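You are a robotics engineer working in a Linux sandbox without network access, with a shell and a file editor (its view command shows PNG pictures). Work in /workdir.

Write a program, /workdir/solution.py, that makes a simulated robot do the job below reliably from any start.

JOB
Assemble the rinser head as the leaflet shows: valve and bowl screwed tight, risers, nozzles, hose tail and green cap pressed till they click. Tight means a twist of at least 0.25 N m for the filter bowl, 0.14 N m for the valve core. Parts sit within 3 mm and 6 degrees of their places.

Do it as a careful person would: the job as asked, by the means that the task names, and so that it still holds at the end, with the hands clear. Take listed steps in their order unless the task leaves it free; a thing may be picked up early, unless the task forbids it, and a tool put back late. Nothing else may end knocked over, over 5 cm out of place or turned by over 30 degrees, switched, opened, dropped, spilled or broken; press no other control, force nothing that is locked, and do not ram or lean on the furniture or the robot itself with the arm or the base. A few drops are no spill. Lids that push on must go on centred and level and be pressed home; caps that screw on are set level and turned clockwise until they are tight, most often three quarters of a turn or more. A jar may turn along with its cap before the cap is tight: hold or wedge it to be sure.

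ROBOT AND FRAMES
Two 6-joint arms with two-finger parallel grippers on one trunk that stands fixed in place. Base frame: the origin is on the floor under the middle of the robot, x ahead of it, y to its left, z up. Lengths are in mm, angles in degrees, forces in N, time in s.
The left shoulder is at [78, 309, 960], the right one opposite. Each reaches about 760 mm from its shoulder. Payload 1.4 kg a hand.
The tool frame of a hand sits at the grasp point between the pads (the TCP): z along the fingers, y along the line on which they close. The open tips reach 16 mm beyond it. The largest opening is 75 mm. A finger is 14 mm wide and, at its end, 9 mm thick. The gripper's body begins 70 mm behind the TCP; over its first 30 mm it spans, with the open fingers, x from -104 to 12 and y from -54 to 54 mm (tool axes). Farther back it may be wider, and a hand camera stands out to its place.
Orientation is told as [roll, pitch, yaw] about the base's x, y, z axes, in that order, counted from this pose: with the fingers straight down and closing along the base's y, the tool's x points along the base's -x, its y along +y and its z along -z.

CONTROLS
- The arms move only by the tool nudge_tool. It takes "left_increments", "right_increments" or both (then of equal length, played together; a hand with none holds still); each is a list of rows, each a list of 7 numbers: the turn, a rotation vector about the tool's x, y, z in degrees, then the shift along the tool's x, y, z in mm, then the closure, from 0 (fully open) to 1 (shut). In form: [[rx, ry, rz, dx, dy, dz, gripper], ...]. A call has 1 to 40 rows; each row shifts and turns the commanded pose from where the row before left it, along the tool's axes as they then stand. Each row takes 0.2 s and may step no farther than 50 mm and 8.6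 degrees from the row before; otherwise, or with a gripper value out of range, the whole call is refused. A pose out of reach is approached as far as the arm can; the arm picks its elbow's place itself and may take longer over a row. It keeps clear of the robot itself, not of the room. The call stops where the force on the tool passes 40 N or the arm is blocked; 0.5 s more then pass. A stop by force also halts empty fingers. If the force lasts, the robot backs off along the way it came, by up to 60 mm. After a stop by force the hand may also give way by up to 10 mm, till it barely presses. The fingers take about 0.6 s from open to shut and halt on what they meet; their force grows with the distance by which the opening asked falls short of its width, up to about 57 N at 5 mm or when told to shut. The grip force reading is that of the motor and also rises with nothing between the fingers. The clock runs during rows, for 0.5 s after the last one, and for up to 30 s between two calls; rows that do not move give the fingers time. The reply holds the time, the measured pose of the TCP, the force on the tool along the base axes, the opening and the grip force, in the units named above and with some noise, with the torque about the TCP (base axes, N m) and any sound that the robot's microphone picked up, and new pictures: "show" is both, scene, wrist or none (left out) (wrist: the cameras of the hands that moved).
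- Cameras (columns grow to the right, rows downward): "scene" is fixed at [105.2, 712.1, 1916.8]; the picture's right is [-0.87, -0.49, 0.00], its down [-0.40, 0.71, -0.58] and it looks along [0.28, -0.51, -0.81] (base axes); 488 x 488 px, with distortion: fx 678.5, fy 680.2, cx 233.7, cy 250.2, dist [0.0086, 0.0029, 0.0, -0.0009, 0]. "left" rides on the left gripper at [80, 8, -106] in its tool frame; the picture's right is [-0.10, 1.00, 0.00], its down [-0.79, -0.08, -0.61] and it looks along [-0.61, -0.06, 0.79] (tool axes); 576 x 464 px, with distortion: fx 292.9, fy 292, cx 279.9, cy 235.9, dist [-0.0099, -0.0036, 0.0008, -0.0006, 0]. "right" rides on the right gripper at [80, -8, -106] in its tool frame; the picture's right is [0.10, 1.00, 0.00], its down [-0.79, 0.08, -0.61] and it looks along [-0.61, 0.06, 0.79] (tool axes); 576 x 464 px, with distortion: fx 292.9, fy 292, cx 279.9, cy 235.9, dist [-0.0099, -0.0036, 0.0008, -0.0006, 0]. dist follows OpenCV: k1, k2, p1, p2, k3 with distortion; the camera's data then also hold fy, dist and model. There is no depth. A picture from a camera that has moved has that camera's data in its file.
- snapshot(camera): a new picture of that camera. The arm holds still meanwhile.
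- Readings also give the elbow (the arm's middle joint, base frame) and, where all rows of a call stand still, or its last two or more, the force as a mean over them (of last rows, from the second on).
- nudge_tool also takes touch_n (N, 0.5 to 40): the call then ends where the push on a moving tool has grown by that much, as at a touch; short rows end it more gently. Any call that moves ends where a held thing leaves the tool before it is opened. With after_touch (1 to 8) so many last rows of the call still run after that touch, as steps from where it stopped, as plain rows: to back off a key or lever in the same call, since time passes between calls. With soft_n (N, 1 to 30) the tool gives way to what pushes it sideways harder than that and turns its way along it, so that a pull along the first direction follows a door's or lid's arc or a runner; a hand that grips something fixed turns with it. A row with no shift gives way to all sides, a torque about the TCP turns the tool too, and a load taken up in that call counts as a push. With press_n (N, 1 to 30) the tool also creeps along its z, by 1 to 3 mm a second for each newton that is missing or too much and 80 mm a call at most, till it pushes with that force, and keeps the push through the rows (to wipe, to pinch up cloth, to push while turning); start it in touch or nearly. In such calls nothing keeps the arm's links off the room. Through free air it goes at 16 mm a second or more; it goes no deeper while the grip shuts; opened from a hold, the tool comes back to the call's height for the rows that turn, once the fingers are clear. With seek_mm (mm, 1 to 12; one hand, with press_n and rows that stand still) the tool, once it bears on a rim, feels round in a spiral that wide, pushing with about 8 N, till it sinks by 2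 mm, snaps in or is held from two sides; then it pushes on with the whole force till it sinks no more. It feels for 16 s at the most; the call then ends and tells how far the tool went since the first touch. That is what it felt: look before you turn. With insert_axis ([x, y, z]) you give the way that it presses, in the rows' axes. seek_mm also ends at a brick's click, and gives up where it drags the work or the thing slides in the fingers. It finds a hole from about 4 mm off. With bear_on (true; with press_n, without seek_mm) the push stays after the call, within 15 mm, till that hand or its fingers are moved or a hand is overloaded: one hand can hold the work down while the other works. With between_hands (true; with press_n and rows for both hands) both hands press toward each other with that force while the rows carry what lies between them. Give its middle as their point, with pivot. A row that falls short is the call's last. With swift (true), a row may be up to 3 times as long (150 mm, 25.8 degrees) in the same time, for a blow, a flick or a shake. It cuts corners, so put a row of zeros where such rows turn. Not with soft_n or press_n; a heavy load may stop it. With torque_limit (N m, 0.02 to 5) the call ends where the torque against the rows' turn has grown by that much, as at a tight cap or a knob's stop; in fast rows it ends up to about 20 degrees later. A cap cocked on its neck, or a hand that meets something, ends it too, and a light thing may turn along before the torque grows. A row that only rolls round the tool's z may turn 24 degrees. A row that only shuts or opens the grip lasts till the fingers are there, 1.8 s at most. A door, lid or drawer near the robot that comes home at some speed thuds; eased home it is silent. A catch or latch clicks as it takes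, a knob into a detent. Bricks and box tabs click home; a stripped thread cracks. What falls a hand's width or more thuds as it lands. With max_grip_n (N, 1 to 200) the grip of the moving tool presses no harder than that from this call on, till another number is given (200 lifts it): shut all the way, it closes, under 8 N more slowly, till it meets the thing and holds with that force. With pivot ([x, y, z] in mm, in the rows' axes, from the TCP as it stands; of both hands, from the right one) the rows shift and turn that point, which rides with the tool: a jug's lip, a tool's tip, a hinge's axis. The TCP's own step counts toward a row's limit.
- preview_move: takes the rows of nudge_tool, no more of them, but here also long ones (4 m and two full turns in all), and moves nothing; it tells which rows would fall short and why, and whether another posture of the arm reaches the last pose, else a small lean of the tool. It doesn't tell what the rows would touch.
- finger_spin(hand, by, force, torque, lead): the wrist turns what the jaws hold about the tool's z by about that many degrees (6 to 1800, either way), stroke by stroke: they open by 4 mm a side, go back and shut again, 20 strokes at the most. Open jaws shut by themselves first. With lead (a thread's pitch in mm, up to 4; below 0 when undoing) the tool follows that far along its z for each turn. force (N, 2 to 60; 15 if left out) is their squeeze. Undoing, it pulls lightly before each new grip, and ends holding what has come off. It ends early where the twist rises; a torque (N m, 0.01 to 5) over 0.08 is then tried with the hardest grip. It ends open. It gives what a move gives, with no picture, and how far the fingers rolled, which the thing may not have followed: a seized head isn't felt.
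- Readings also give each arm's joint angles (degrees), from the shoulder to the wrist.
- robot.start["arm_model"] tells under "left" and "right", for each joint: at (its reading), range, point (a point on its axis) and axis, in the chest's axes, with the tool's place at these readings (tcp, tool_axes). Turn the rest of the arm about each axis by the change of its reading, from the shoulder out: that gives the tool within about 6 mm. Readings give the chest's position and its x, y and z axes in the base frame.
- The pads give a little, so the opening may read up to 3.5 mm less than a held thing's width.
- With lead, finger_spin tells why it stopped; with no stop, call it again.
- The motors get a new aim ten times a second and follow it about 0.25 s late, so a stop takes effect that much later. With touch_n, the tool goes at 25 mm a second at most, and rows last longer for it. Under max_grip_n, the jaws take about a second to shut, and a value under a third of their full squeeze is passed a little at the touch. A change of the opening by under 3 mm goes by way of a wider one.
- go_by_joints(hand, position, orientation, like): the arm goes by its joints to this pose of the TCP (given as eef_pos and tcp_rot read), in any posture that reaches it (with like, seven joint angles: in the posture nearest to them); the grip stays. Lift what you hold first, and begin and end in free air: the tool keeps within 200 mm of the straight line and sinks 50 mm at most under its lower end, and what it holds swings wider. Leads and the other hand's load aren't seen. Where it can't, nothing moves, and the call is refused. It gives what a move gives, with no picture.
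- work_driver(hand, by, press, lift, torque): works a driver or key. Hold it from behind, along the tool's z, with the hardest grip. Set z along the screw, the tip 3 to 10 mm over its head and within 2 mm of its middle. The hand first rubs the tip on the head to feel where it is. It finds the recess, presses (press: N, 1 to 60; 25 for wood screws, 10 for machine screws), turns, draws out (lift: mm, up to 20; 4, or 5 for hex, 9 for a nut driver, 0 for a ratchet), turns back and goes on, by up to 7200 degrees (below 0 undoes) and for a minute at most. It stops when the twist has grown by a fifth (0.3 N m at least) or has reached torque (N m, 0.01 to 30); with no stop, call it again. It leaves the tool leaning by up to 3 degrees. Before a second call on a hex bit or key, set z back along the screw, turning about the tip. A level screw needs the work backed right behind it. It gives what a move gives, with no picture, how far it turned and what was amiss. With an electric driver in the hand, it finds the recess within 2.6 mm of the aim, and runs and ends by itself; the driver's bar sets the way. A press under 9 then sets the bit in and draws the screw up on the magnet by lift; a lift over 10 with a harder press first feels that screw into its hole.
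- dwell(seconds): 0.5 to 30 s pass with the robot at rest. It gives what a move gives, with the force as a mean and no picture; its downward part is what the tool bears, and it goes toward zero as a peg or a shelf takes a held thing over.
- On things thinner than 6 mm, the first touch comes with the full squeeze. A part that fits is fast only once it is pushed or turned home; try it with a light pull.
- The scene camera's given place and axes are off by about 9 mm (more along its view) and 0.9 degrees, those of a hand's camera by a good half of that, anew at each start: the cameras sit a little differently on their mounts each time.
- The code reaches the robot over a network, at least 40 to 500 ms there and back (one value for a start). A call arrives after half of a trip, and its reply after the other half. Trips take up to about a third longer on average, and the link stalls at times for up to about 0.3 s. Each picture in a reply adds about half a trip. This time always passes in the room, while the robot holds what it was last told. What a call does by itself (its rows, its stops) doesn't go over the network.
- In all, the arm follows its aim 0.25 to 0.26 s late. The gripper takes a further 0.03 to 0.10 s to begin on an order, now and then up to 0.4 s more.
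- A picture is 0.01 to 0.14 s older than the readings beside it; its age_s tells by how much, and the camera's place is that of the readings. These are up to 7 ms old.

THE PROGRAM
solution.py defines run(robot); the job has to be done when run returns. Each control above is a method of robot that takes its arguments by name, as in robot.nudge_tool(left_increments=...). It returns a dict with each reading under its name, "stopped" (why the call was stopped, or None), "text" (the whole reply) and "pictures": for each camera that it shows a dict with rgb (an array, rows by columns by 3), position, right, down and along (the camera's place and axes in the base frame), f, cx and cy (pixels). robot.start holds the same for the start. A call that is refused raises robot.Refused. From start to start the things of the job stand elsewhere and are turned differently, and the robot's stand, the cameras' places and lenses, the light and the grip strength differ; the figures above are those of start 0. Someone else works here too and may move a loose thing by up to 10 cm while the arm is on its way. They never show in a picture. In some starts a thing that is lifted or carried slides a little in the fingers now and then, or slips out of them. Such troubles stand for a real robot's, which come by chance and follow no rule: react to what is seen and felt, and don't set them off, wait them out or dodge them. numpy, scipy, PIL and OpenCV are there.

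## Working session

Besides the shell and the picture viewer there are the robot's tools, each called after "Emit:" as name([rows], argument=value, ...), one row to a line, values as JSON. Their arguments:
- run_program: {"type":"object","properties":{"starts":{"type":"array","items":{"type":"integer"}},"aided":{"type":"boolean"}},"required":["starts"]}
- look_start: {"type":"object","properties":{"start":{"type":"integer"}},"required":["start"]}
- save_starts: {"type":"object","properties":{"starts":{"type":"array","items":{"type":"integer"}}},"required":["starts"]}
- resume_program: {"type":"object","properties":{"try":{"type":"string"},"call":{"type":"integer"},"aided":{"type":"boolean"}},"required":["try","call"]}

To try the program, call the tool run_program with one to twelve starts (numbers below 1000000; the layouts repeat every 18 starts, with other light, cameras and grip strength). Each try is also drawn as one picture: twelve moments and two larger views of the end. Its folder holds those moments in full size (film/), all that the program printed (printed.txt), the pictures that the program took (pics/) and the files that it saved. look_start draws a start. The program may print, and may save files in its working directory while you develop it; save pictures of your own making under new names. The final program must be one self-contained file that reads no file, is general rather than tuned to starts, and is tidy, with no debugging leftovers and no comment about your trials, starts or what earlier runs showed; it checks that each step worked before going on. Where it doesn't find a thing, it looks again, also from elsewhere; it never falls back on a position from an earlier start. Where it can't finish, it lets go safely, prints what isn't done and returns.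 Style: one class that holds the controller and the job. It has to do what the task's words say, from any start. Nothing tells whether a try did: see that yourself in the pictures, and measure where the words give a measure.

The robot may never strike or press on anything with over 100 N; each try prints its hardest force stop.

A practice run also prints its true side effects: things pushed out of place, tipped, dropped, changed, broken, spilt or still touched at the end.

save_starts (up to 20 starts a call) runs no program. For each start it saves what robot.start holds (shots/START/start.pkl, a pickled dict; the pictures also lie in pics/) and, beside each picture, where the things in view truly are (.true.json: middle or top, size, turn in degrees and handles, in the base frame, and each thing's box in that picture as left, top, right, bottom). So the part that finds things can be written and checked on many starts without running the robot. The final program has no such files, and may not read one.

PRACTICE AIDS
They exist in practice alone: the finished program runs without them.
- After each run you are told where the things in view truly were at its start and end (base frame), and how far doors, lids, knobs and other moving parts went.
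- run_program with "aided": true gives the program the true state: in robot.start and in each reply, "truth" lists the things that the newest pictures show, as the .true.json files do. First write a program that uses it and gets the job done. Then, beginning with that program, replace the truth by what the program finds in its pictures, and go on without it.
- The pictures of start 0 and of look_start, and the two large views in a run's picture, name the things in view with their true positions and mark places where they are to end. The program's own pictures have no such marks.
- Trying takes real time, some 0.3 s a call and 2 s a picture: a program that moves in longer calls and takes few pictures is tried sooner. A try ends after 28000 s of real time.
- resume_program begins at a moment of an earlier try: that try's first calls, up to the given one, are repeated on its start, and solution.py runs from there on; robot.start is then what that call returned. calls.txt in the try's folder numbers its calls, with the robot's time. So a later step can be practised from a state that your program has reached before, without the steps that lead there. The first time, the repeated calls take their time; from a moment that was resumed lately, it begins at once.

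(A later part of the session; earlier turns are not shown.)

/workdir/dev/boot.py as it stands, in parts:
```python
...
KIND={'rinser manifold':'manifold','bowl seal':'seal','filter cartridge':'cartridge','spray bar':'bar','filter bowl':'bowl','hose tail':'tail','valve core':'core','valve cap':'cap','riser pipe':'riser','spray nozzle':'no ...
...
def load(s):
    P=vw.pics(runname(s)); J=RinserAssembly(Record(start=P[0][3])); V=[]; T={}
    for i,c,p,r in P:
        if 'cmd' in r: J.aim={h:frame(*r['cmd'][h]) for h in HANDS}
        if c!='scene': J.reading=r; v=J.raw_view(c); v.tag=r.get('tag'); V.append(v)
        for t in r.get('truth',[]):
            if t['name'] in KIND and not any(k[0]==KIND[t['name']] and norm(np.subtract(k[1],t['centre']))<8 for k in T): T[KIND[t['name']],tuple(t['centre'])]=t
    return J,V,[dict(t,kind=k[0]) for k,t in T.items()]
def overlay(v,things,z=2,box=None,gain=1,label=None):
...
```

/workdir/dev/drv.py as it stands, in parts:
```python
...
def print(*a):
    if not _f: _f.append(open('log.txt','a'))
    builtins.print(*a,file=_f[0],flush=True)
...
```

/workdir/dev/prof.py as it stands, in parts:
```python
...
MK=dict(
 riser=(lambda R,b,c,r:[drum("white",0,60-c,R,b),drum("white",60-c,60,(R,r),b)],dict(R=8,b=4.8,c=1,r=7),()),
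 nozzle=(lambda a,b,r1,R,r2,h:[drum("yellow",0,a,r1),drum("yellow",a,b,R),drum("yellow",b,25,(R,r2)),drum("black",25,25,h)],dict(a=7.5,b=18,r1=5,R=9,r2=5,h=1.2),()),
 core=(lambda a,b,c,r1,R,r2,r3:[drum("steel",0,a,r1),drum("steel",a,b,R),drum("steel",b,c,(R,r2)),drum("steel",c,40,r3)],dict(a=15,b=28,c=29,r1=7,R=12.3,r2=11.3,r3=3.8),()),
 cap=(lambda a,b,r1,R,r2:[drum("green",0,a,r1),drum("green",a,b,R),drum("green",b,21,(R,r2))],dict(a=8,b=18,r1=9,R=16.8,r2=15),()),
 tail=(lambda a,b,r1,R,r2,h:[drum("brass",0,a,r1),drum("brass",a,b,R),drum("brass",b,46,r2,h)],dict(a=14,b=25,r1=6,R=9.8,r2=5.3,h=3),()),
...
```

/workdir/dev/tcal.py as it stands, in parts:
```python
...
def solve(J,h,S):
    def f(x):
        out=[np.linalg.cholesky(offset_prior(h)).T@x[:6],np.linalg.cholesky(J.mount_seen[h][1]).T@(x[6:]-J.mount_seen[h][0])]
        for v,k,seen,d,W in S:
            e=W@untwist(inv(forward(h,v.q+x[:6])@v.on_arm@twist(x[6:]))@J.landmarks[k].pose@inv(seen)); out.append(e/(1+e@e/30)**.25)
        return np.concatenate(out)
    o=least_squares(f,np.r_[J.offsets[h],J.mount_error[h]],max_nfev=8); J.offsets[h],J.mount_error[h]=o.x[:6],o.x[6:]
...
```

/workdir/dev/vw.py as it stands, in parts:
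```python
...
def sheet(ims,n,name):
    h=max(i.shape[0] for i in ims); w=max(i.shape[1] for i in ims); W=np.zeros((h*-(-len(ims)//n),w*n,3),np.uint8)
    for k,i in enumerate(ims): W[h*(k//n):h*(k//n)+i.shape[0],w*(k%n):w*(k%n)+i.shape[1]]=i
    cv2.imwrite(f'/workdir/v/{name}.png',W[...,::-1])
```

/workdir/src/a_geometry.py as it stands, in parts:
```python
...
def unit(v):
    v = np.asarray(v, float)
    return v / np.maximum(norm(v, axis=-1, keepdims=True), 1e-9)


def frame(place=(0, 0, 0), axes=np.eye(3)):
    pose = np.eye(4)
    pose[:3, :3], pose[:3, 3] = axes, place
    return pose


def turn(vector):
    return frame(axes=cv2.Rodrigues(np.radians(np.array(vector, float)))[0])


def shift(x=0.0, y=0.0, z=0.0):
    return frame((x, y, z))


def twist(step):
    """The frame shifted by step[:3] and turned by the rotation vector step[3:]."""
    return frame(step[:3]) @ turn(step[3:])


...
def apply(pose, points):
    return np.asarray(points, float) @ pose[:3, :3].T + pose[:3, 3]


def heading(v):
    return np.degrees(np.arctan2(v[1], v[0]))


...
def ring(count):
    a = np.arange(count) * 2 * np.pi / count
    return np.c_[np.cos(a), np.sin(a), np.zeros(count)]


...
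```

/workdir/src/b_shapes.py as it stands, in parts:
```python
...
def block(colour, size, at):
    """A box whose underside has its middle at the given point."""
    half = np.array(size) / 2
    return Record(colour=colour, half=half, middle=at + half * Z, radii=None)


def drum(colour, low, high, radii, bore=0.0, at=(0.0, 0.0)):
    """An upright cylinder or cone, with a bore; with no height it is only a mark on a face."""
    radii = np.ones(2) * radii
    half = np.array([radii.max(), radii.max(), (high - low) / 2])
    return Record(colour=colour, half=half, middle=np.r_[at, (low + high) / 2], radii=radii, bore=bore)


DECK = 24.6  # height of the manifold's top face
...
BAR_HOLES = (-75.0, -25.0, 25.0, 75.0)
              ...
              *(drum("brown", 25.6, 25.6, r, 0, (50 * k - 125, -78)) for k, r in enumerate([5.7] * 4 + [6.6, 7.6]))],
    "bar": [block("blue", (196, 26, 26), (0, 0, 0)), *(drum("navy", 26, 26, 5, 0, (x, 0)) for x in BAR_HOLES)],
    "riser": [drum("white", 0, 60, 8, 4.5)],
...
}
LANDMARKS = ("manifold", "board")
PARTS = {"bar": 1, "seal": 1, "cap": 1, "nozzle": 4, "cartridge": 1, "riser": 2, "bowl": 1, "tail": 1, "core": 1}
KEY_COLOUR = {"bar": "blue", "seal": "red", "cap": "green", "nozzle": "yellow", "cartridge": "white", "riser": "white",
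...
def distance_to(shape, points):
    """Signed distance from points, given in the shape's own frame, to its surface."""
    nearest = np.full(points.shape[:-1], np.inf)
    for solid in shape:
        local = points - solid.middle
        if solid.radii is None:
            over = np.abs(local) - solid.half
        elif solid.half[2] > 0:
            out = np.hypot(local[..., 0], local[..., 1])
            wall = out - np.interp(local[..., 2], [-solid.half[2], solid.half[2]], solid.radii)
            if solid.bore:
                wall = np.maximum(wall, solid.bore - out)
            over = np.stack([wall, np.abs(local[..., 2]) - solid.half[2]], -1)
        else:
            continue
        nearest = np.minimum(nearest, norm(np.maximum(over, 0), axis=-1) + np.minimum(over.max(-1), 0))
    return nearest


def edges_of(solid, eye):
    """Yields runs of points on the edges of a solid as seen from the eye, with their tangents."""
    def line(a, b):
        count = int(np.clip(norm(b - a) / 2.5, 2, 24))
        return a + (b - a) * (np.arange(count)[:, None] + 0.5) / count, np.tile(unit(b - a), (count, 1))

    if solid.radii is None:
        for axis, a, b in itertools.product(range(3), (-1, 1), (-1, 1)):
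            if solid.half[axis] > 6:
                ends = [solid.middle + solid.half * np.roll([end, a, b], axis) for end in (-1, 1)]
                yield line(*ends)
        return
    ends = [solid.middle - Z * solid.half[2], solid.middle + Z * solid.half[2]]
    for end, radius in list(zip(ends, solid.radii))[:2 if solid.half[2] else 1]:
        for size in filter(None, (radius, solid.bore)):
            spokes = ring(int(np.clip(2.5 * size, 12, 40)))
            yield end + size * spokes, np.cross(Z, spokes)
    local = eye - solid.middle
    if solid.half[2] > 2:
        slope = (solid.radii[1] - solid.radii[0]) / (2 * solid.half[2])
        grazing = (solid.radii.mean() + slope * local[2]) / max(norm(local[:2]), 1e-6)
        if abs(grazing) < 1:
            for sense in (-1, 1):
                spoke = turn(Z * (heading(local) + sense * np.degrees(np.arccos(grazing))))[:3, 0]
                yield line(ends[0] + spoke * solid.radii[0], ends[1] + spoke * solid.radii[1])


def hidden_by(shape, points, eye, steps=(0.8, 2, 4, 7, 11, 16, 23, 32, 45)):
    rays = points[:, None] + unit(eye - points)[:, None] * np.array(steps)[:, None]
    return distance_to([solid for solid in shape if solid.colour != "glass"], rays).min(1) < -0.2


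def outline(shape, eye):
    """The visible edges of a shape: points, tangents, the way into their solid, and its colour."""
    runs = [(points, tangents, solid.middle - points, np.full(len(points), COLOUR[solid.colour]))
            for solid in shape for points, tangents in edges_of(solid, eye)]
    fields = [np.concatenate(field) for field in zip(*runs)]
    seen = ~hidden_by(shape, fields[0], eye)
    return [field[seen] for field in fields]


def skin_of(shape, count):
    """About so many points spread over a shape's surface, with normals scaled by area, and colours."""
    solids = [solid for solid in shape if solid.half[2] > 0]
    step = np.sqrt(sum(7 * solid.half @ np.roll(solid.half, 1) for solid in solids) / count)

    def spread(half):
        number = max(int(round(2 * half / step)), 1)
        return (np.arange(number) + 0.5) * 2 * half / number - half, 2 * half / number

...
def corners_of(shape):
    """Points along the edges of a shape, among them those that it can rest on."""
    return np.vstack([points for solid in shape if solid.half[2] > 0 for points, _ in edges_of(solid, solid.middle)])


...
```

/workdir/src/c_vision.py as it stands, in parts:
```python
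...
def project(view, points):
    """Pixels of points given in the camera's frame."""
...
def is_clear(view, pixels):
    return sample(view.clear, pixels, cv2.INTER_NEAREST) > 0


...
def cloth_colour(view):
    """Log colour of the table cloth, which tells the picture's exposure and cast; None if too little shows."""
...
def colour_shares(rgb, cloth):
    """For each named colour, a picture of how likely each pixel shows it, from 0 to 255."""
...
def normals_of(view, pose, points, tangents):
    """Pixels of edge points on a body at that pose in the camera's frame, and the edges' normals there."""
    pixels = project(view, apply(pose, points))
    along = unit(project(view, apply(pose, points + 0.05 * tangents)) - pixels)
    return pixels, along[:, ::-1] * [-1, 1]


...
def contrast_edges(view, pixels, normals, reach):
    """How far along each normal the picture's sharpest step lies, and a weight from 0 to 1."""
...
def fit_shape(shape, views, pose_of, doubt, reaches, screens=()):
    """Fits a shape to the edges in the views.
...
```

```bash
cd /workdir; cat > dev/shapefit.py <<'E'
def all_edges(shape,eye):
    runs=[(p,t) for s in shape for p,t in edges_of(s,eye)]
    return np.concatenate([r[0] for r in runs]),np.concatenate([r[1] for r in runs])
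def refine_shape(make,P,items,fixed=(),iters=4,reach=1.5,sig=1.0,sd=(1.5,1.5,1.5,.8,.8,1)):
    "items: [views, pose, flag, x]; pose free per item, with a prior"
    keys=[k for k in P if k not in fixed]; n=len(keys); P={k:v+1e-3*np.pi for k,v in P.items()}; W0=np.diag(np.array(sd)**-2.)
    for it in range(iters):
        H=np.eye(n)/sig**2; g=np.zeros(n); keep=[]; E=[]
        base=make(**P); alts=[make(**{**P,k:P[k]+1e-3}) for k in keys]
        for item in items:
            if len(item)<4: item.append(np.zeros(6))
            views,pose,flag,x=item; pose=pose@twist(x); Js=[];rs=[];ws=[]
            for v in views:
                at=inv(v.eye)@pose; eye=inv(at)[:3,3]; pts,tan=all_edges(base,eye); px,nn=normals_of(v,at,pts,tan)
                ok=~hidden_by(base,pts,eye)&is_clear(v,px)
                if ok.sum()<8: continue
                off,w=contrast_edges(v,px[ok],nn[ok],reach); J=[]
                for a in alts:
                    q=all_edges(a,eye)[0]; J.append(((project(v,apply(at,q[ok]))-px[ok])*nn[ok]).sum(1)/1e-3 if len(q)==len(pts) else 0*off)
                for e in np.eye(6): J.append(((project(v,apply(at@twist(e*1e-3),pts[ok]))-px[ok])*nn[ok]).sum(1)/1e-3)
                Js.append(np.array(J).T); rs.append(-off); ws.append(w/(1+(off/(reach/3))**2)); E+=list(np.abs(off[w>.5]))
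            if not Js: continue
            J=np.vstack(Js); r=np.concatenate(rs); w=np.concatenate(ws)*2; A=J.T@(J*w[:,None]); b=J.T@(w*r); b[n:]+=W0@x; D=inv(A[n:,n:]+W0)
            H+=A[:n,:n]-A[:n,n:]@D@A[n:,:n]; g+=b[:n]-A[:n,n:]@D@b[n:]; keep.append((item,D,A[n:,:n],b[n:]))
        d=-np.linalg.solve(H,g)*1.3 if n else np.zeros(0)
        for k,x in zip(keys,d): P[k]+=x
        for item,D,B,b in keep: item[3]=item[3]-D@(b+B@d)
    print('n',len(keep),'med',np.median(E).round(2),' '.join(f'{k}={P[k]:.2f}' for k in P),'mean x',np.mean([i[3] for i in items],0)[:3],np.std([i[3] for i in items],0),flush=True)
    return P
E
cat > /tmp/a.py <<'E'
__name__='x'
exec(open('/workdir/dev/prof.py').read())
def one(kind):
    I=pickle.load(open(f'cache/items_{kind}.pkl','rb')); mk,P,fx=MK[kind]; SHAPES[kind]=mk(**P)
    for i in I:
        v=i[0][0]
        if hasattr(v,'truth'):
            t=min([t for t in v.truth if KIND.get(t['name'])==kind],key=lambda t:norm(t['centre']-apply(i[1],Z*HEIGHT[kind]/2)))
            i[1]=frame(t['centre'],i[1][:3,:3] if kind=='bar' else np.eye(3))@shift(z=-HEIGHT[kind]/2)
    print(kind)
    refine_shape(mk,P,I,list(P),3,4); refine_shape(mk,P,I,list(P),2,2.5)
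    P=refine_shape(mk,P,I,fx,5,2.5); P=refine_shape(mk,P,I,fx,8,1.5)
    SHAPES[kind]=mk(**P); I.sort(key=lambda i:-i[2]); ims=[]
    for i in I[:12:3]+I[-1:]:
        p=i[1]@twist(i[3]); v=i[0][0]; w=2.6*SIZE[kind]*293/norm(v.eye[:3,3]-apply(p,Z*HEIGHT[kind]/2)); ims.append(overlay(v,[(kind,p)],300/w,(apply(p,Z*HEIGHT[kind]/2),w),1.3))
    return ims
R=[one(k) for k in sys.argv[1:]]
vw.sheet([i for r in R for i in r],5,'prof')
E
python /tmp/a.py nozzle core cap tail bowl
```

```text
nozzle
n 59 med 0.63 a=7.50 b=18.00 r1=5.00 R=9.00 r2=5.00 h=1.20 mean x [-0.2   0.1  -0.02] [1.07 1.23 1.35 0.7  0.8  0.  ]
n 59 med 0.33 a=7.50 b=18.00 r1=5.00 R=9.00 r2=5.00 h=1.20 mean x [-0.22  0.11  0.03] [1.04 1.2  1.   0.45 0.46 0.  ]
n 59 med 0.26 a=8.32 b=17.73 r1=4.95 R=9.15 r2=5.05 h=1.04 mean x [-0.28  0.19 -0.15] [1.09 1.29 0.93 0.35 0.34 0.  ]
n 59 med 0.2 a=8.27 b=18.06 r1=4.84 R=9.11 r2=5.04 h=1.04 mean x [-0.26  0.19 -0.15] [1.04 1.26 0.78 0.24 0.23 0.  ]
core
n 27 med 0.94 a=15.00 b=28.00 c=29.00 r1=7.00 R=12.30 r2=11.30 r3=3.80 mean x [0.14 0.21 0.15] [1.45 1.36 1.94 1.13 1.22 0.  ]
n 27 med 0.64 a=15.00 b=28.00 c=29.00 r1=7.00 R=12.30 r2=11.30 r3=3.80 mean x [0.09 0.4  0.49] [1.45 1.39 1.95 1.08 1.28 0.  ]
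n 27 med 0.46 a=15.71 b=28.60 c=28.67 r1=6.71 R=12.39 r2=12.36 r3=3.81 mean x [-0.01  0.62 -0.56] [1.47 1.55 2.09 1.16 1.32 0.  ]
n 27 med 0.31 a=14.89 b=28.24 c=28.24 r1=6.82 R=12.36 r2=12.36 r3=3.92 mean x [-0.04  0.58 -0.07] [1.55 1.46 2.17 0.95 1.07 0.  ]
cap
n 15 med 0.78 a=8.00 b=18.00 r1=9.00 R=16.80 r2=15.00 mean x [0.67 0.97 0.29] [2.13 1.62 2.86 0.94 0.75 0.  ]
n 15 med 0.53 a=8.00 b=18.00 r1=9.00 R=16.80 r2=15.00 mean x [0.36 0.96 0.74] [1.92 1.64 2.54 0.52 0.63 0.  ]
n 15 med 0.38 a=9.80 b=17.96 r1=8.77 R=17.34 r2=15.19 mean x [-0.22  0.98 -0.08] [1.43 1.7  0.9  0.28 0.5  0.  ]
n 15 med 0.23 a=10.09 b=18.01 r1=8.58 R=17.37 r2=15.05 mean x [-0.3   1.02 -0.03] [1.39 1.7  0.75 0.24 0.42 0.  ]
tail
n 33 med 1.1 a=14.00 b=25.00 r1=6.00 R=9.80 r2=5.30 h=3.00 mean x [-0.22  0.57  0.14] [0.83 1.19 1.21 0.97 0.89 0.  ]
n 33 med 0.71 a=14.00 b=25.00 r1=6.00 R=9.80 r2=5.30 h=3.00 mean x [-0.32  0.57  0.02] [0.76 1.16 1.03 0.84 0.65 0.  ]
n 33 med 0.61 a=14.11 b=26.28 r1=5.84 R=9.94 r2=5.53 h=2.97 mean x [-0.51  0.5  -0.45] [0.89 1.09 1.08 0.61 0.5  0.  ]
n 33 med 0.42 a=14.03 b=26.39 r1=5.86 R=9.91 r2=5.54 h=2.89 mean x [-0.46  0.52 -0.3 ] [0.87 1.04 0.78 0.3  0.28 0.  ]
bowl
n 16 med 1.29 a=11.00 b=60.00 R=24.30 h=19.00 r=22.00 r2=19.00 mean x [-0.03 -0.7   3.15] [1.17 1.67 2.82 0.76 0.59 0.  ]
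n 16 med 0.74 a=11.00 b=60.00 R=24.30 h=19.00 r=22.00 r2=19.00 mean x [ 0.02 -0.78  3.18] [1.22 1.83 3.15 0.9  0.71 0.  ]
n 16 med 0.61 a=11.91 b=60.21 R=24.58 h=19.96 r=23.14 r2=20.45 mean x [-0.11 -0.44 -0.54] [0.84 1.69 3.43 0.98 1.26 0.  ]
n 16 med 0.38 a=11.88 b=60.51 R=24.62 h=19.80 r=23.27 r2=20.44 mean x [-0.18 -0.33 -0.35] [0.99 1.36 3.02 0.81 0.95 0.  ]
```

View /workdir/v/prof.png

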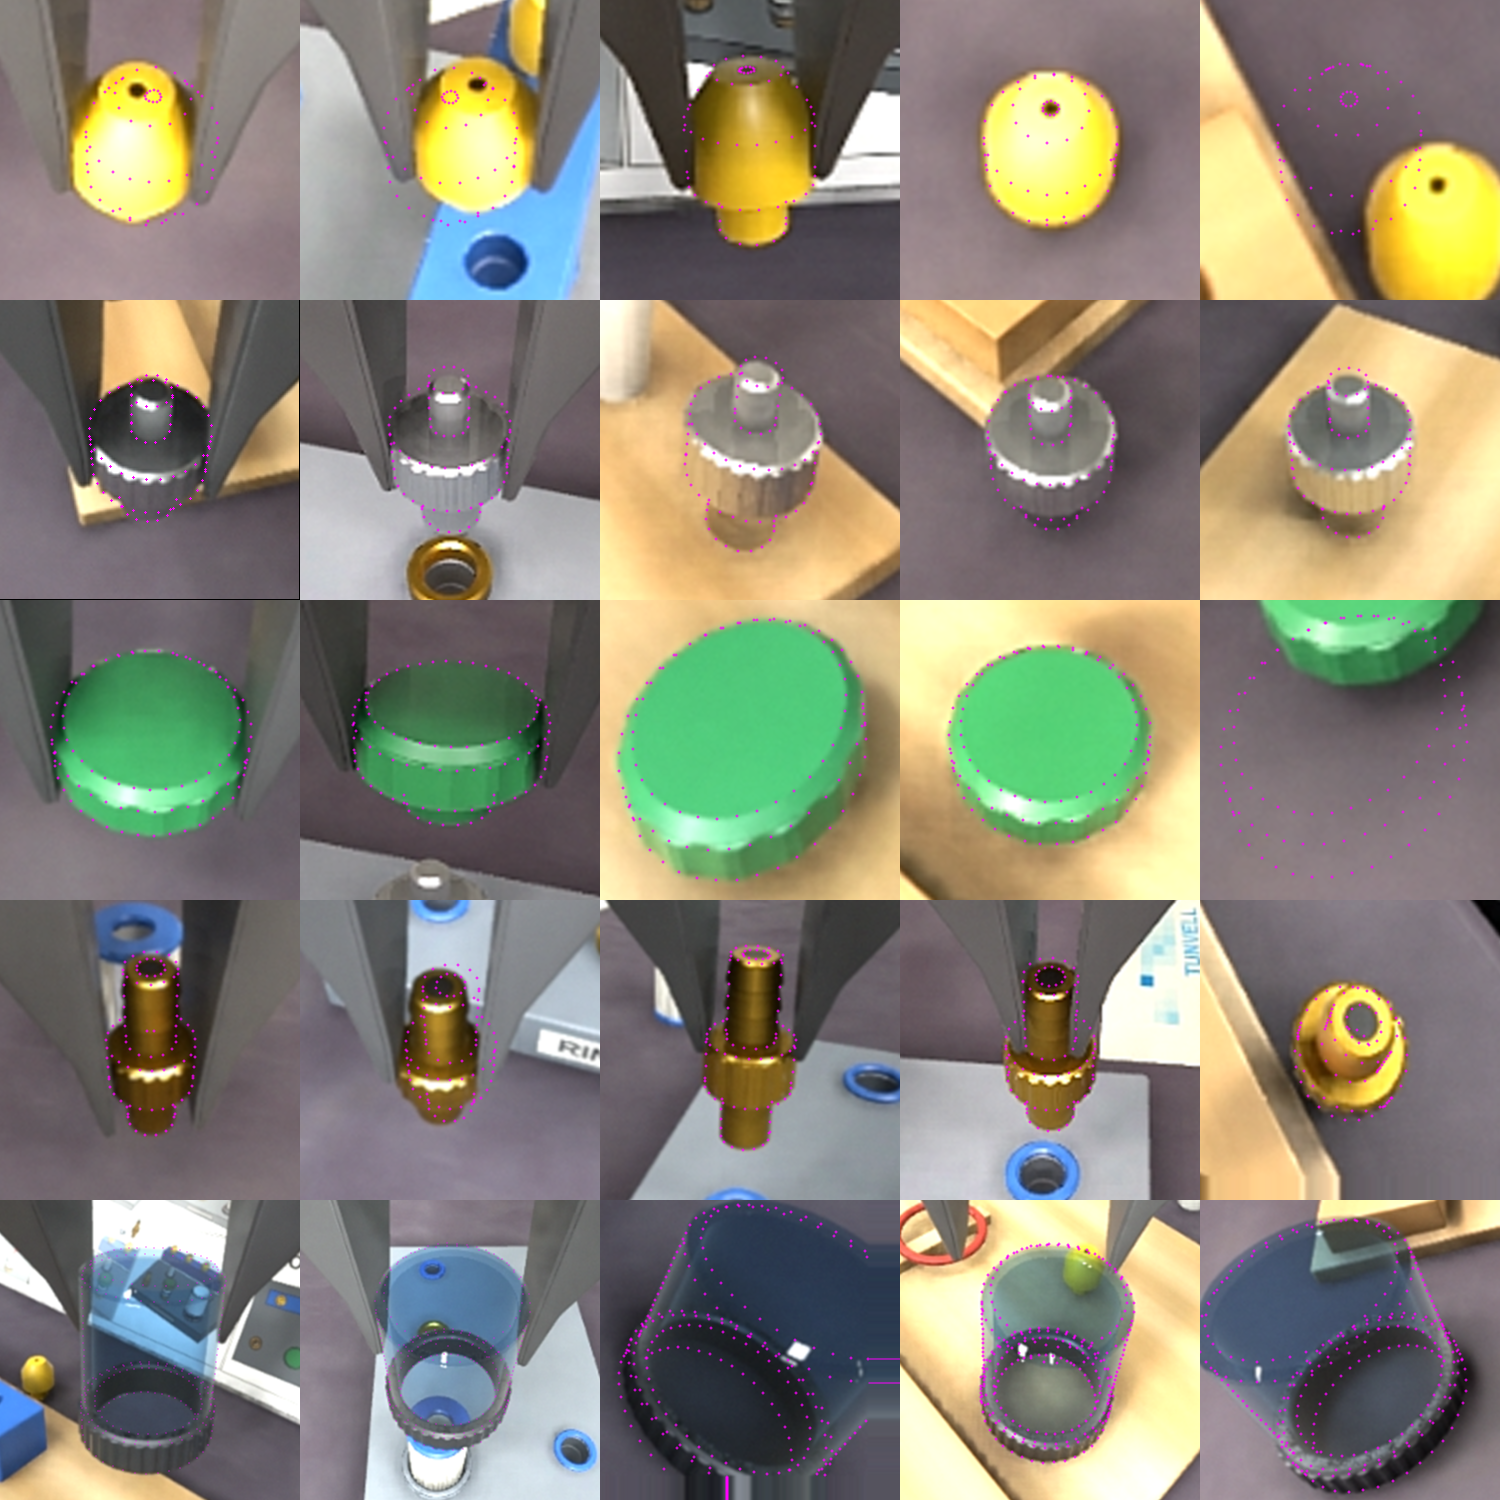

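```bash
cd /workdir; cat > dev/prof2.py <<'E'
__name__='x'
exec(open('/workdir/dev/prof.py').read())
MK['core']=(lambda a,b,r1,R,r3,c,r4:[drum("steel",0,a,r1),drum("steel",a,b,R),drum("steel",b,c,r3),drum("steel",c,40,(r3,r4))],dict(a=15,b=28.2,r1=6.8,R=12.35,r3=3.9,c=39,r4=3),())
MK['cap'][1].update(a=10,R=17.3,r1=8.6); MK['tail'][1].update(b=26.3,r1=5.85,r2=5.5); MK['nozzle'][1].update(a=8.2,h=1.04); MK['bowl'][1].update(a=12,R=24.6,h=19.8,r=23.2,r2=20.4)
def one(kind):
    I=pickle.load(open(f'cache/items_{kind}.pkl','rb')); mk,P,fx=MK[kind]; SHAPES[kind]=mk(**P); K=[]
    for i in I:
        v=i[0][0]
        if hasattr(v,'truth'):
            t=min([t for t in v.truth if KIND.get(t['name'])==kind],key=lambda t:norm(t['centre']-apply(i[1],Z*HEIGHT[kind]/2)))
            i[1]=frame(t['centre'],i[1][:3,:3] if kind=='bar' else np.eye(3))@shift(z=-HEIGHT[kind]/2)
        c=cloth_colour(v)
        if c is None: continue
        v.colours=colour_shares(v.rgb,c); p=i[1]
        f=fit_shape(SHAPES[kind],[v],lambda x:p@twist(x),[2,2,1.5,.6,.6,1],(8,5,3,2,1.5)); del v.colours
        if norm(f.x[:3])<5 and f.quality>.4: K.append([i[0],p,i[2],f.x])
    I=K; print(kind)
    P=refine_shape(mk,P,I,fx,4,2); P=refine_shape(mk,P,I,fx,10,1.5)
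    SHAPES[kind]=mk(**P); I.sort(key=lambda i:-i[2]); ims=[]
    for i in I[:8:2]+I[-1:]:
        p=i[1]@twist(i[3]); v=i[0][0]; w=2.6*SIZE[kind]*293/norm(v.eye[:3,3]-apply(p,Z*HEIGHT[kind]/2)); ims.append(overlay(v,[(kind,p)],300/w,(apply(p,Z*HEIGHT[kind]/2),w),1.3))
    return ims
R=[one(k) for k in sys.argv[1:]]
vw.sheet([i for r in R for i in r],5,'prof')
E
python dev/prof2.py nozzle core cap tail bowl;  python dev/prof2.py riser cartridge seal bar
```

```text
nozzle
n 52 med 0.2 a=8.23 b=17.89 r1=4.91 R=9.11 r2=5.04 h=1.04 mean x [-0.32  0.18 -0.17] [1.61 1.77 0.97 0.31 0.32 0.  ]
n 52 med 0.18 a=8.24 b=18.06 r1=4.78 R=9.10 r2=5.03 h=1.05 mean x [-0.34  0.18 -0.16] [1.59 1.75 0.91 0.26 0.25 0.  ]
core
n 24 med 0.33 a=15.39 b=28.77 r1=6.77 R=12.24 r3=4.03 c=38.59 r4=3.08 mean x [ 0.1   0.56 -0.26] [1.41 1.36 1.19 0.31 0.69 0.  ]
n 24 med 0.2 a=15.00 b=28.89 r1=6.84 R=12.00 r3=4.03 c=38.65 r4=3.01 mean x [ 0.15  0.54 -0.15] [1.35 1.26 0.82 0.39 0.59 0.  ]
cap
n 14 med 0.28 a=10.00 b=18.00 r1=8.65 R=17.36 r2=15.09 mean x [-0.28  1.09 -0.05] [1.45 1.76 0.8  0.25 0.47 0.  ]
n 14 med 0.24 a=10.10 b=18.01 r1=8.57 R=17.37 r2=15.05 mean x [-0.31  1.06 -0.03] [1.44 1.75 0.78 0.25 0.43 0.  ]
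tail
n 29 med 0.49 a=13.99 b=26.49 r1=5.87 R=9.87 r2=5.62 h=2.92 mean x [-0.61  0.72 -0.5 ] [0.89 1.18 1.   0.26 0.39 0.  ]
n 29 med 0.38 a=14.01 b=26.66 r1=5.88 R=9.88 r2=5.82 h=2.90 mean x [-0.6   0.72 -0.37] [0.84 1.16 0.84 0.28 0.34 0.  ]
bowl
n 14 med 0.38 a=12.01 b=60.73 R=24.91 h=20.08 r=23.71 r2=21.10 mean x [ 0.3   0.71 -0.1 ] [1.22 2.   0.8  0.36 0.45 0.  ]
n 14 med 0.27 a=11.99 b=61.37 R=24.98 h=20.04 r=23.77 r2=21.29 mean x [ 0.23  0.85 -0.58] [1.24 2.08 0.9  0.28 0.29 0.  ]
riser
n 49 med 0.14 R=8.01 b=4.70 c=0.06 r=7.97 mean x [-0.26  0.81 -0.6 ] [1.77 1.44 1.18 0.59 0.68 0.  ]
n 49 med 0.12 R=8.01 b=4.68 c=0.05 r=7.98 mean x [-0.2   0.76 -0.48] [1.72 1.38 1.11 0.57 0.65 0.  ]
cartridge
n 23 med 0.28 a=2.16 R=14.79 r=14.57 h=6.06 mean x [-0.11  1.1  -0.57] [1.39 1.6  0.84 0.76 0.77 0.  ]
n 23 med 0.23 a=2.17 R=14.77 r=14.58 h=6.06 mean x [-0.13  1.07 -0.56] [1.39 1.59 0.78 0.72 0.72 0.  ]
seal
n 18 med 0.29 R=24.07 h=19.25 a=1.95 b=2.50 mean x [ 0.89 -0.65 -0.  ] [1.4  1.03 0.87 0.29 0.29 0.  ]
n 18 med 0.25 R=24.12 h=19.16 a=2.37 b=2.38 mean x [ 0.88 -0.63 -0.  ] [1.4  1.02 0.88 0.33 0.43 0.  ]
bar
n 21 med 0.16 L=195.43 W=25.45 r=5.36 x1=25.07 x2=75.09 mean x [ 0.32  0.37 -0.71] [1.55 1.22 1.42 0.68 0.6  0.15]
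n 21 med 0.15 L=195.29 W=25.39 r=5.36 x1=25.05 x2=75.03 mean x [ 0.33  0.33 -0.65] [1.56 1.22 1.33 0.69 0.57 0.16]
```

View /workdir/v/prof.png

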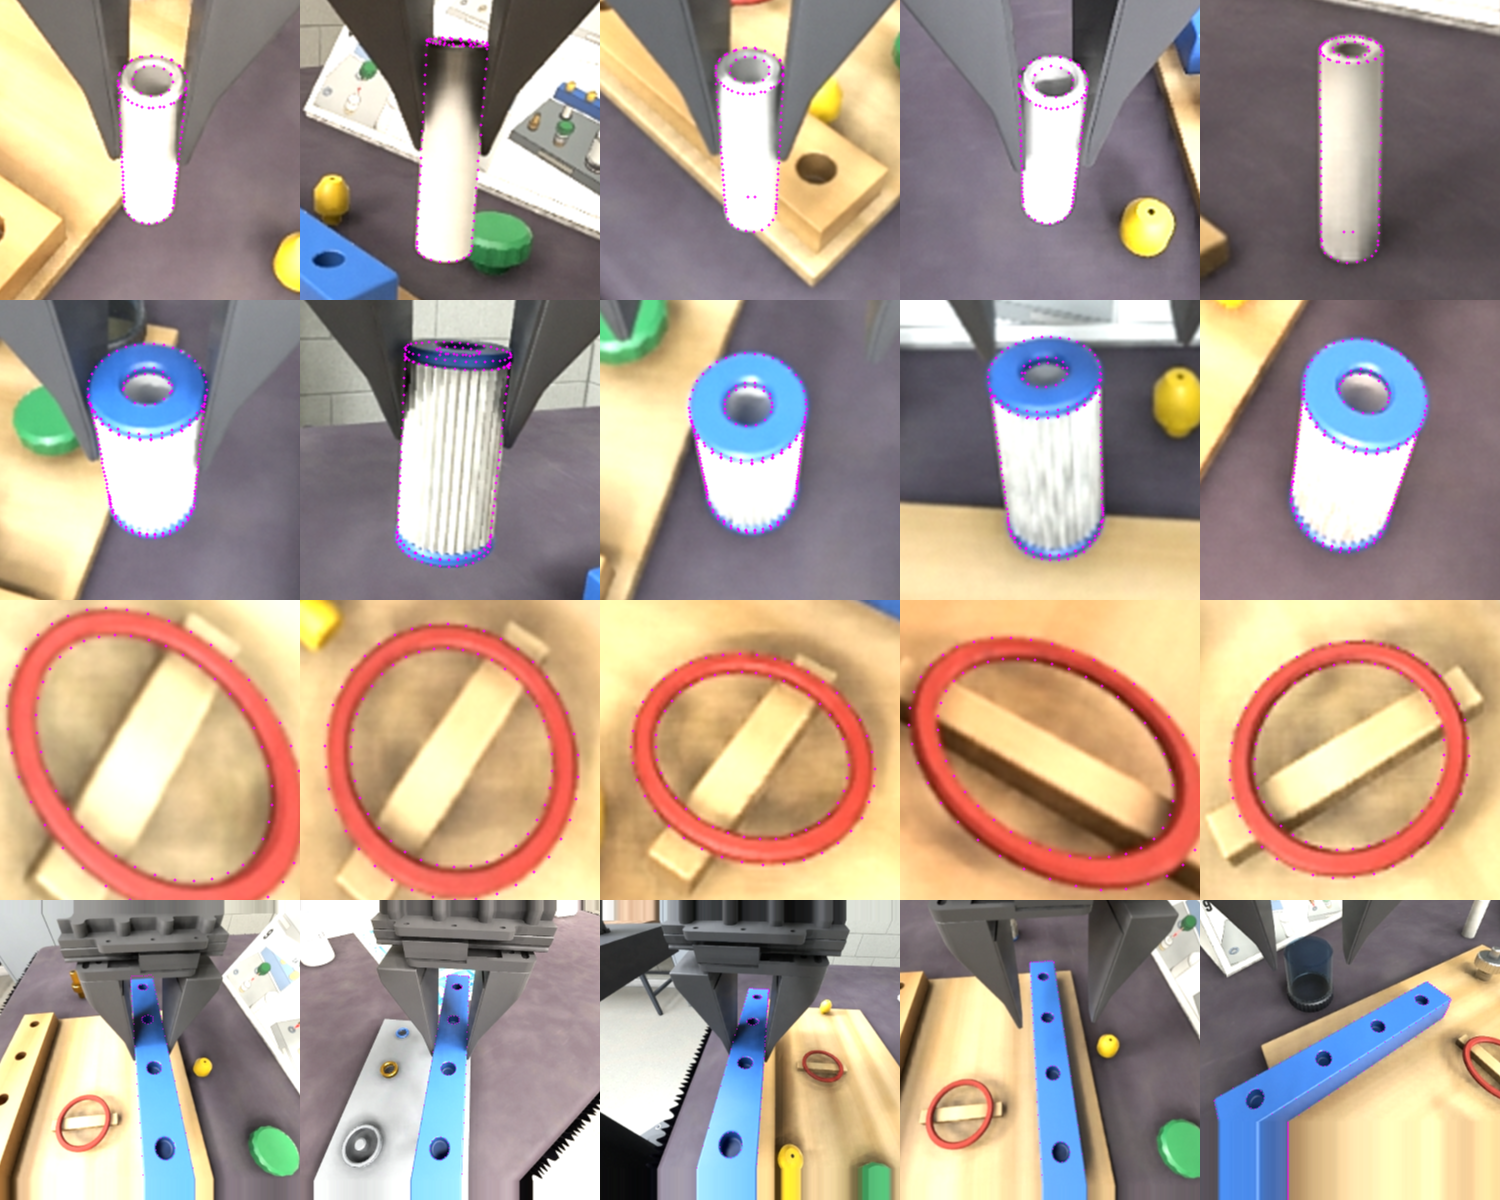

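```bash
cd /workdir; python - <<'E'
p='src/b_shapes.py'; s=open(p).read()
a=s.index('    "bar": [block'); b=s.index('}\nLANDMARKS')
s=s[:a]+'''    "bar": [block("blue", (195.4, 25.4, 25.4), (0, 0, 0.3)), *(drum("navy", 26, 26, 5.35, 0, (x, 0)) for x in BAR_HOLES)],
    "riser": [drum("white", 0, 60, 8, 4.7)],
    "nozzle": [drum("yellow", 0, 8.2, 4.85), drum("yellow", 8.2, 18, 9.1), drum("yellow", 18, 25, (9.1, 5)),
               drum("black", 25, 25, 1.05)],
    "seal": [hoop("red", 21.7, 2.1)],
    "cartridge": [drum("blue", 0, 2.2, 14.8, 6.05), drum("white", 2.2, 57.8, 14.6), drum("blue", 57.8, 60, 14.8, 6.05)],
    "bowl": [drum("black", 0, 12, 24.9, 20), drum("glass", 12, 61.3, 23.7), drum("glass", 61.3, 64, (23.7, 21.2))],
    "core": [drum("steel", 0, 15, 6.85), drum("steel", 15, 28.9, 12.1), drum("steel", 28.9, 38.6, 4),
             drum("steel", 38.6, 40, (4, 3))],
    "cap": [drum("green", 0, 10, 8.6), drum("green", 10, 18, 17.3), drum("green", 18, 21, (17.3, 15))],
    "tail": [drum("brass", 0, 14, 5.9), drum("brass", 14, 26.6, 9.9), drum("brass", 26.6, 46, 5.7, 2.9)],
'''+s[b:]
s=s.replace('''radii=radii, bore=bore)

''','''radii=radii, bore=bore, round=False)


def hoop(colour, radius, cord):
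    """A level ring of round cord."""
    return Record(**{**vars(drum(colour, 0, 2 * cord, radius + cord, radius - cord)), "round": True})

''',1)
s=s.replace('''            over = np.stack([wall, np.abs(local[..., 2]) - solid.half[2]], -1)
''','''            over = np.stack([wall, np.abs(local[..., 2]) - solid.half[2]], -1)
            if solid.round:
                over = norm(over + solid.half[2], axis=-1, keepdims=True) - solid.half[2]
''')
a=s.index('def edges_of'); b=s.index('def skin_of')
s=s[:a]+'''def edges_of(solid, eye):
    """Yields runs of points on the edges of a solid as seen from the eye, their tangents, and the ways into it."""
    def line(a, b):
        count = int(np.clip(norm(b - a) / 2.5, 2, 24))
        points = a + (b - a) * (np.arange(count)[:, None] + 0.5) / count
        return points, np.tile(unit(b - a), (count, 1)), solid.middle - points

    if solid.radii is None:
        for axis, a, b in itertools.product(range(3), (-1, 1), (-1, 1)):
            if solid.half[axis] > 6:
                yield line(*[solid.middle + solid.half * np.roll([end, a, b], axis) for end in (-1, 1)])
        return
    if solid.round:
        cord, tangents = solid.middle + ring(40) * (solid.bore + solid.half[2]), np.cross(Z, ring(40))
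        for aside in np.multiply.outer((-1, 1), unit(np.cross(tangents, eye - cord))):
            yield cord + solid.half[2] * aside, tangents, -aside
        return
    ends = [solid.middle - Z * solid.half[2], solid.middle + Z * solid.half[2]]
    for end, radius in list(zip(ends, solid.radii))[:2 if solid.half[2] else 1]:
        for size in filter(None, (radius, solid.bore)):
            spokes = ring(int(np.clip(2.5 * size, 12, 40)))
            yield end + size * spokes, np.cross(Z, spokes), solid.middle - end - (2 * size - radius - solid.bore) * spokes
    local = eye - solid.middle
    if solid.half[2] > 2:
        slope = (solid.radii[1] - solid.radii[0]) / (2 * solid.half[2])
        grazing = (solid.radii.mean() + slope * local[2]) / max(norm(local[:2]), 1e-6)
        if abs(grazing) < 1:
            for sense in (-1, 1):
                spoke = turn(Z * (heading(local) + sense * np.degrees(np.arccos(grazing))))[:3, 0]
                yield line(ends[0] + spoke * solid.radii[0], ends[1] + spoke * solid.radii[1])


def hidden_by(shape, points, eye, steps=(0.8, 2, 3.5, 5.5, 8, 11, 15, 20, 26, 34, 45)):
    rays = points[:, None] + unit(eye - points)[:, None] * np.array(steps)[:, None]
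    return distance_to([solid for solid in shape if solid.colour != "glass"], rays).min(1) < -0.2


def outline(shape, eye):
    """The visible edges of a shape: points, tangents, the ways into their solid, and its colour."""
    runs = [(*run, np.full(len(run[0]), COLOUR[solid.colour])) for solid in shape for run in edges_of(solid, eye)]
    fields = [np.concatenate(field) for field in zip(*runs)]
    seen = ~hidden_by(shape, fields[0], eye)
    return [field[seen] for field in fields]


'''+s[b:]
s=s.replace("for points, _ in edges_of(solid, solid.middle)])","for points, _, _ in edges_of(solid, solid.middle)])")
open(p,'w').write(s)
E
sed -i 's/for p,t in edges_of/for p,t,_ in edges_of/' dev/shapefit.py; cat dev/fnd.py dev/cal.py dev/plantest.py
```

```text
exec(open('/workdir/dev/boot.py').read())
def cache(s):
    J,V,T=pickle.load(open(f'/workdir/cache/{s}.pkl','rb'))
    for v in V:
        e=v.eye; J.develop(v); v.eye=e; v.bench=over_bench(v)
    return J,V,T
def tcentre(p):
    P=apply(p.pose,CORNERS[p.kind]); return (P.min(0)+P.max(0))/2
def report(J,T):
    out=''; sc=[]; err=[]
    for t in T:
        if t['kind'] in LANDMARKS: continue
        c=[p for p in J.parts if p.kind==t['kind'] and norm(middle_of(p)-t['centre'])<12]
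        if not c: out+=f" MISS {t['kind']} {t['centre']} {t['tilt']};"; continue
        p=c[0]; p.ok=1; e=middle_of(p)-t['centre']; tilt=angle_between(p.pose[:3,2],Z); d=abs(tilt-t['tilt']); sc.append((round(float(p.score),2),p.kind)); err.append(norm(e))
        if p.kind in('riser','cartridge'): d=min(d,abs(180-tilt-t['tilt']))
        if norm(e)>3.5 or d>4: out+=f" {p.kind} e={e.round(1)} tilt {tilt:.0f}/{t['tilt']} sc {p.score:.2f};"
    for p in J.parts:
        if not hasattr(p,'ok'): out+=f" FALSE {p.kind} {middle_of(p).round()} {p.score:.2f};"
    return f"med {np.median(err):.1f} low {sorted(sc)[:2]}"+out
def one(s):
    J,V,T=cache(s); t=time.time(); S=[v for v in V if v.tag=='survey']; extra=[]
    for k,n in PARTS.items():
        f=J.search(k,S,n+1); J.parts+=f[:n]; extra+=[(k,middle_of(p).round().tolist(),round(float(p.score),2)) for p in f[n:]]
    print(s,f'{time.time()-t:.0f}s',report(J,T),extra or '',flush=True)
if __name__=='__main__': pmap(one,[int(a) for a in sys.argv[1:]] or range(18))
exec(open('/workdir/dev/boot.py').read())
def one(s):
    J,V,T=load(s); t=time.time(); S=[v for v in V if v.tag=='survey']
    for h in HANDS: J.know_camera([v for v in S if v.hand==h])
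    for v in S: J.develop(v)
    J.calibrate(S); out=f'{s} {time.time()-t:.0f}s '+' '.join(h[0]+k[0]+str(sum(a.view.hand==h and a.kind==k for a in J.sightings)) for h in HANDS for k in LANDMARKS)
    for k in LANDMARKS:
        tr=[t for t in T if t['kind']==k][0]
        if k in J.landmarks: p=J.landmarks[k].pose; out+=f" {k[0]} {(p[:2,3]-tr['centre'][:2]).round(1)} {(heading(p[:,0])-tr['yaw']+180)%360-180:.1f}"
    E=np.array([untwist(inv(J.eye_of(a.view))@J.landmarks[a.kind].pose@inv(a.pose)) for a in J.sightings])
    out+=f" res {np.sqrt((E**2).mean(0)).round(1)}"
    print(out,flush=True)
    for v in V:
        if v.tag!='survey': J.develop(v)
    for v in V: v.colours=None
    J.robot=None; J.reading=None
    pickle.dump((J,V,T),open(f'/workdir/cache/{s}.pkl','wb'))
if __name__=='__main__': pmap(one,[int(a) for a in sys.argv[1:]] or range(18))
exec(open('/workdir/dev/boot.py').read())
def truth_pose(t):
    k=t['kind']
    if t['tilt']<1: return upright(t)
    R=turn(Z*t['yaw'])@turn(Y*t['tilt']); return frame(t['centre'])@R@shift(z=-HEIGHT[k]/2)
def seats(M):
    S=[('riser',M@shift(*p,DECK-10)) for p in RISER_PORTS]; B=M@shift(0,46,DECK+40)
    S+=[('bar',B)]+[('nozzle',B@shift(x,0,19)) for x in BAR_HOLES]
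    return S+[('seal',M@shift(*NECK,DECK)),('cartridge',M@shift(*NECK,DECK)),('bowl',M@shift(*NECK,DECK+2)),('core',M@shift(*VALVE_BOSS,DECK-8)),('cap',M@shift(*VALVE_BOSS,DECK+22)),('tail',M@shift(*HOSE_PORT,DECK-12))]
def desc(T): return f"{np.degrees(np.arccos(-T[2,2]))*np.sign(T[2,0]):.0f}"+(f"/{np.degrees(np.arcsin(abs(T[2,1]))):.0f}" if abs(T[2,1])>.05 else '')
def one(s):
    J,V,T=pickle.load(open(f'/workdir/cache/{s}.pkl','rb')); t0=time.time(); out=''
    J.parts=[Record(kind=t['kind'],pose=truth_pose(t),seat=None) for t in T if t['kind'] in PARTS]
    for p in J.parts:
        if abs(p.pose[2,2]-1)>1e-4: p.pose=J.rested(p.kind,p.pose)
    for k,S in seats(J.landmarks['manifold'].pose):
        p=[p for p in J.parts if p.kind==k and not p.seat][0]; out+=f' {k[:3]}:'
        for n in range(4):
            try: m=J.next_move(p,S)
            except Setback: out+='FAIL'; break
            out+=f"{m.hand[0].upper()}{desc(m.pick)}>{desc(m.put)}"+(f'[{m.cost:.0f}]' if n==0 else '')+('' if m.final else ','); p.pose=m.place
            if m.final: break
        p.pose=S; p.seat=1
    print(s,f'{time.time()-t0:.0f}s',out,flush=True)
if __name__=='__main__': pmap(one,[int(a) for a in sys.argv[1:]] or range(18))
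```

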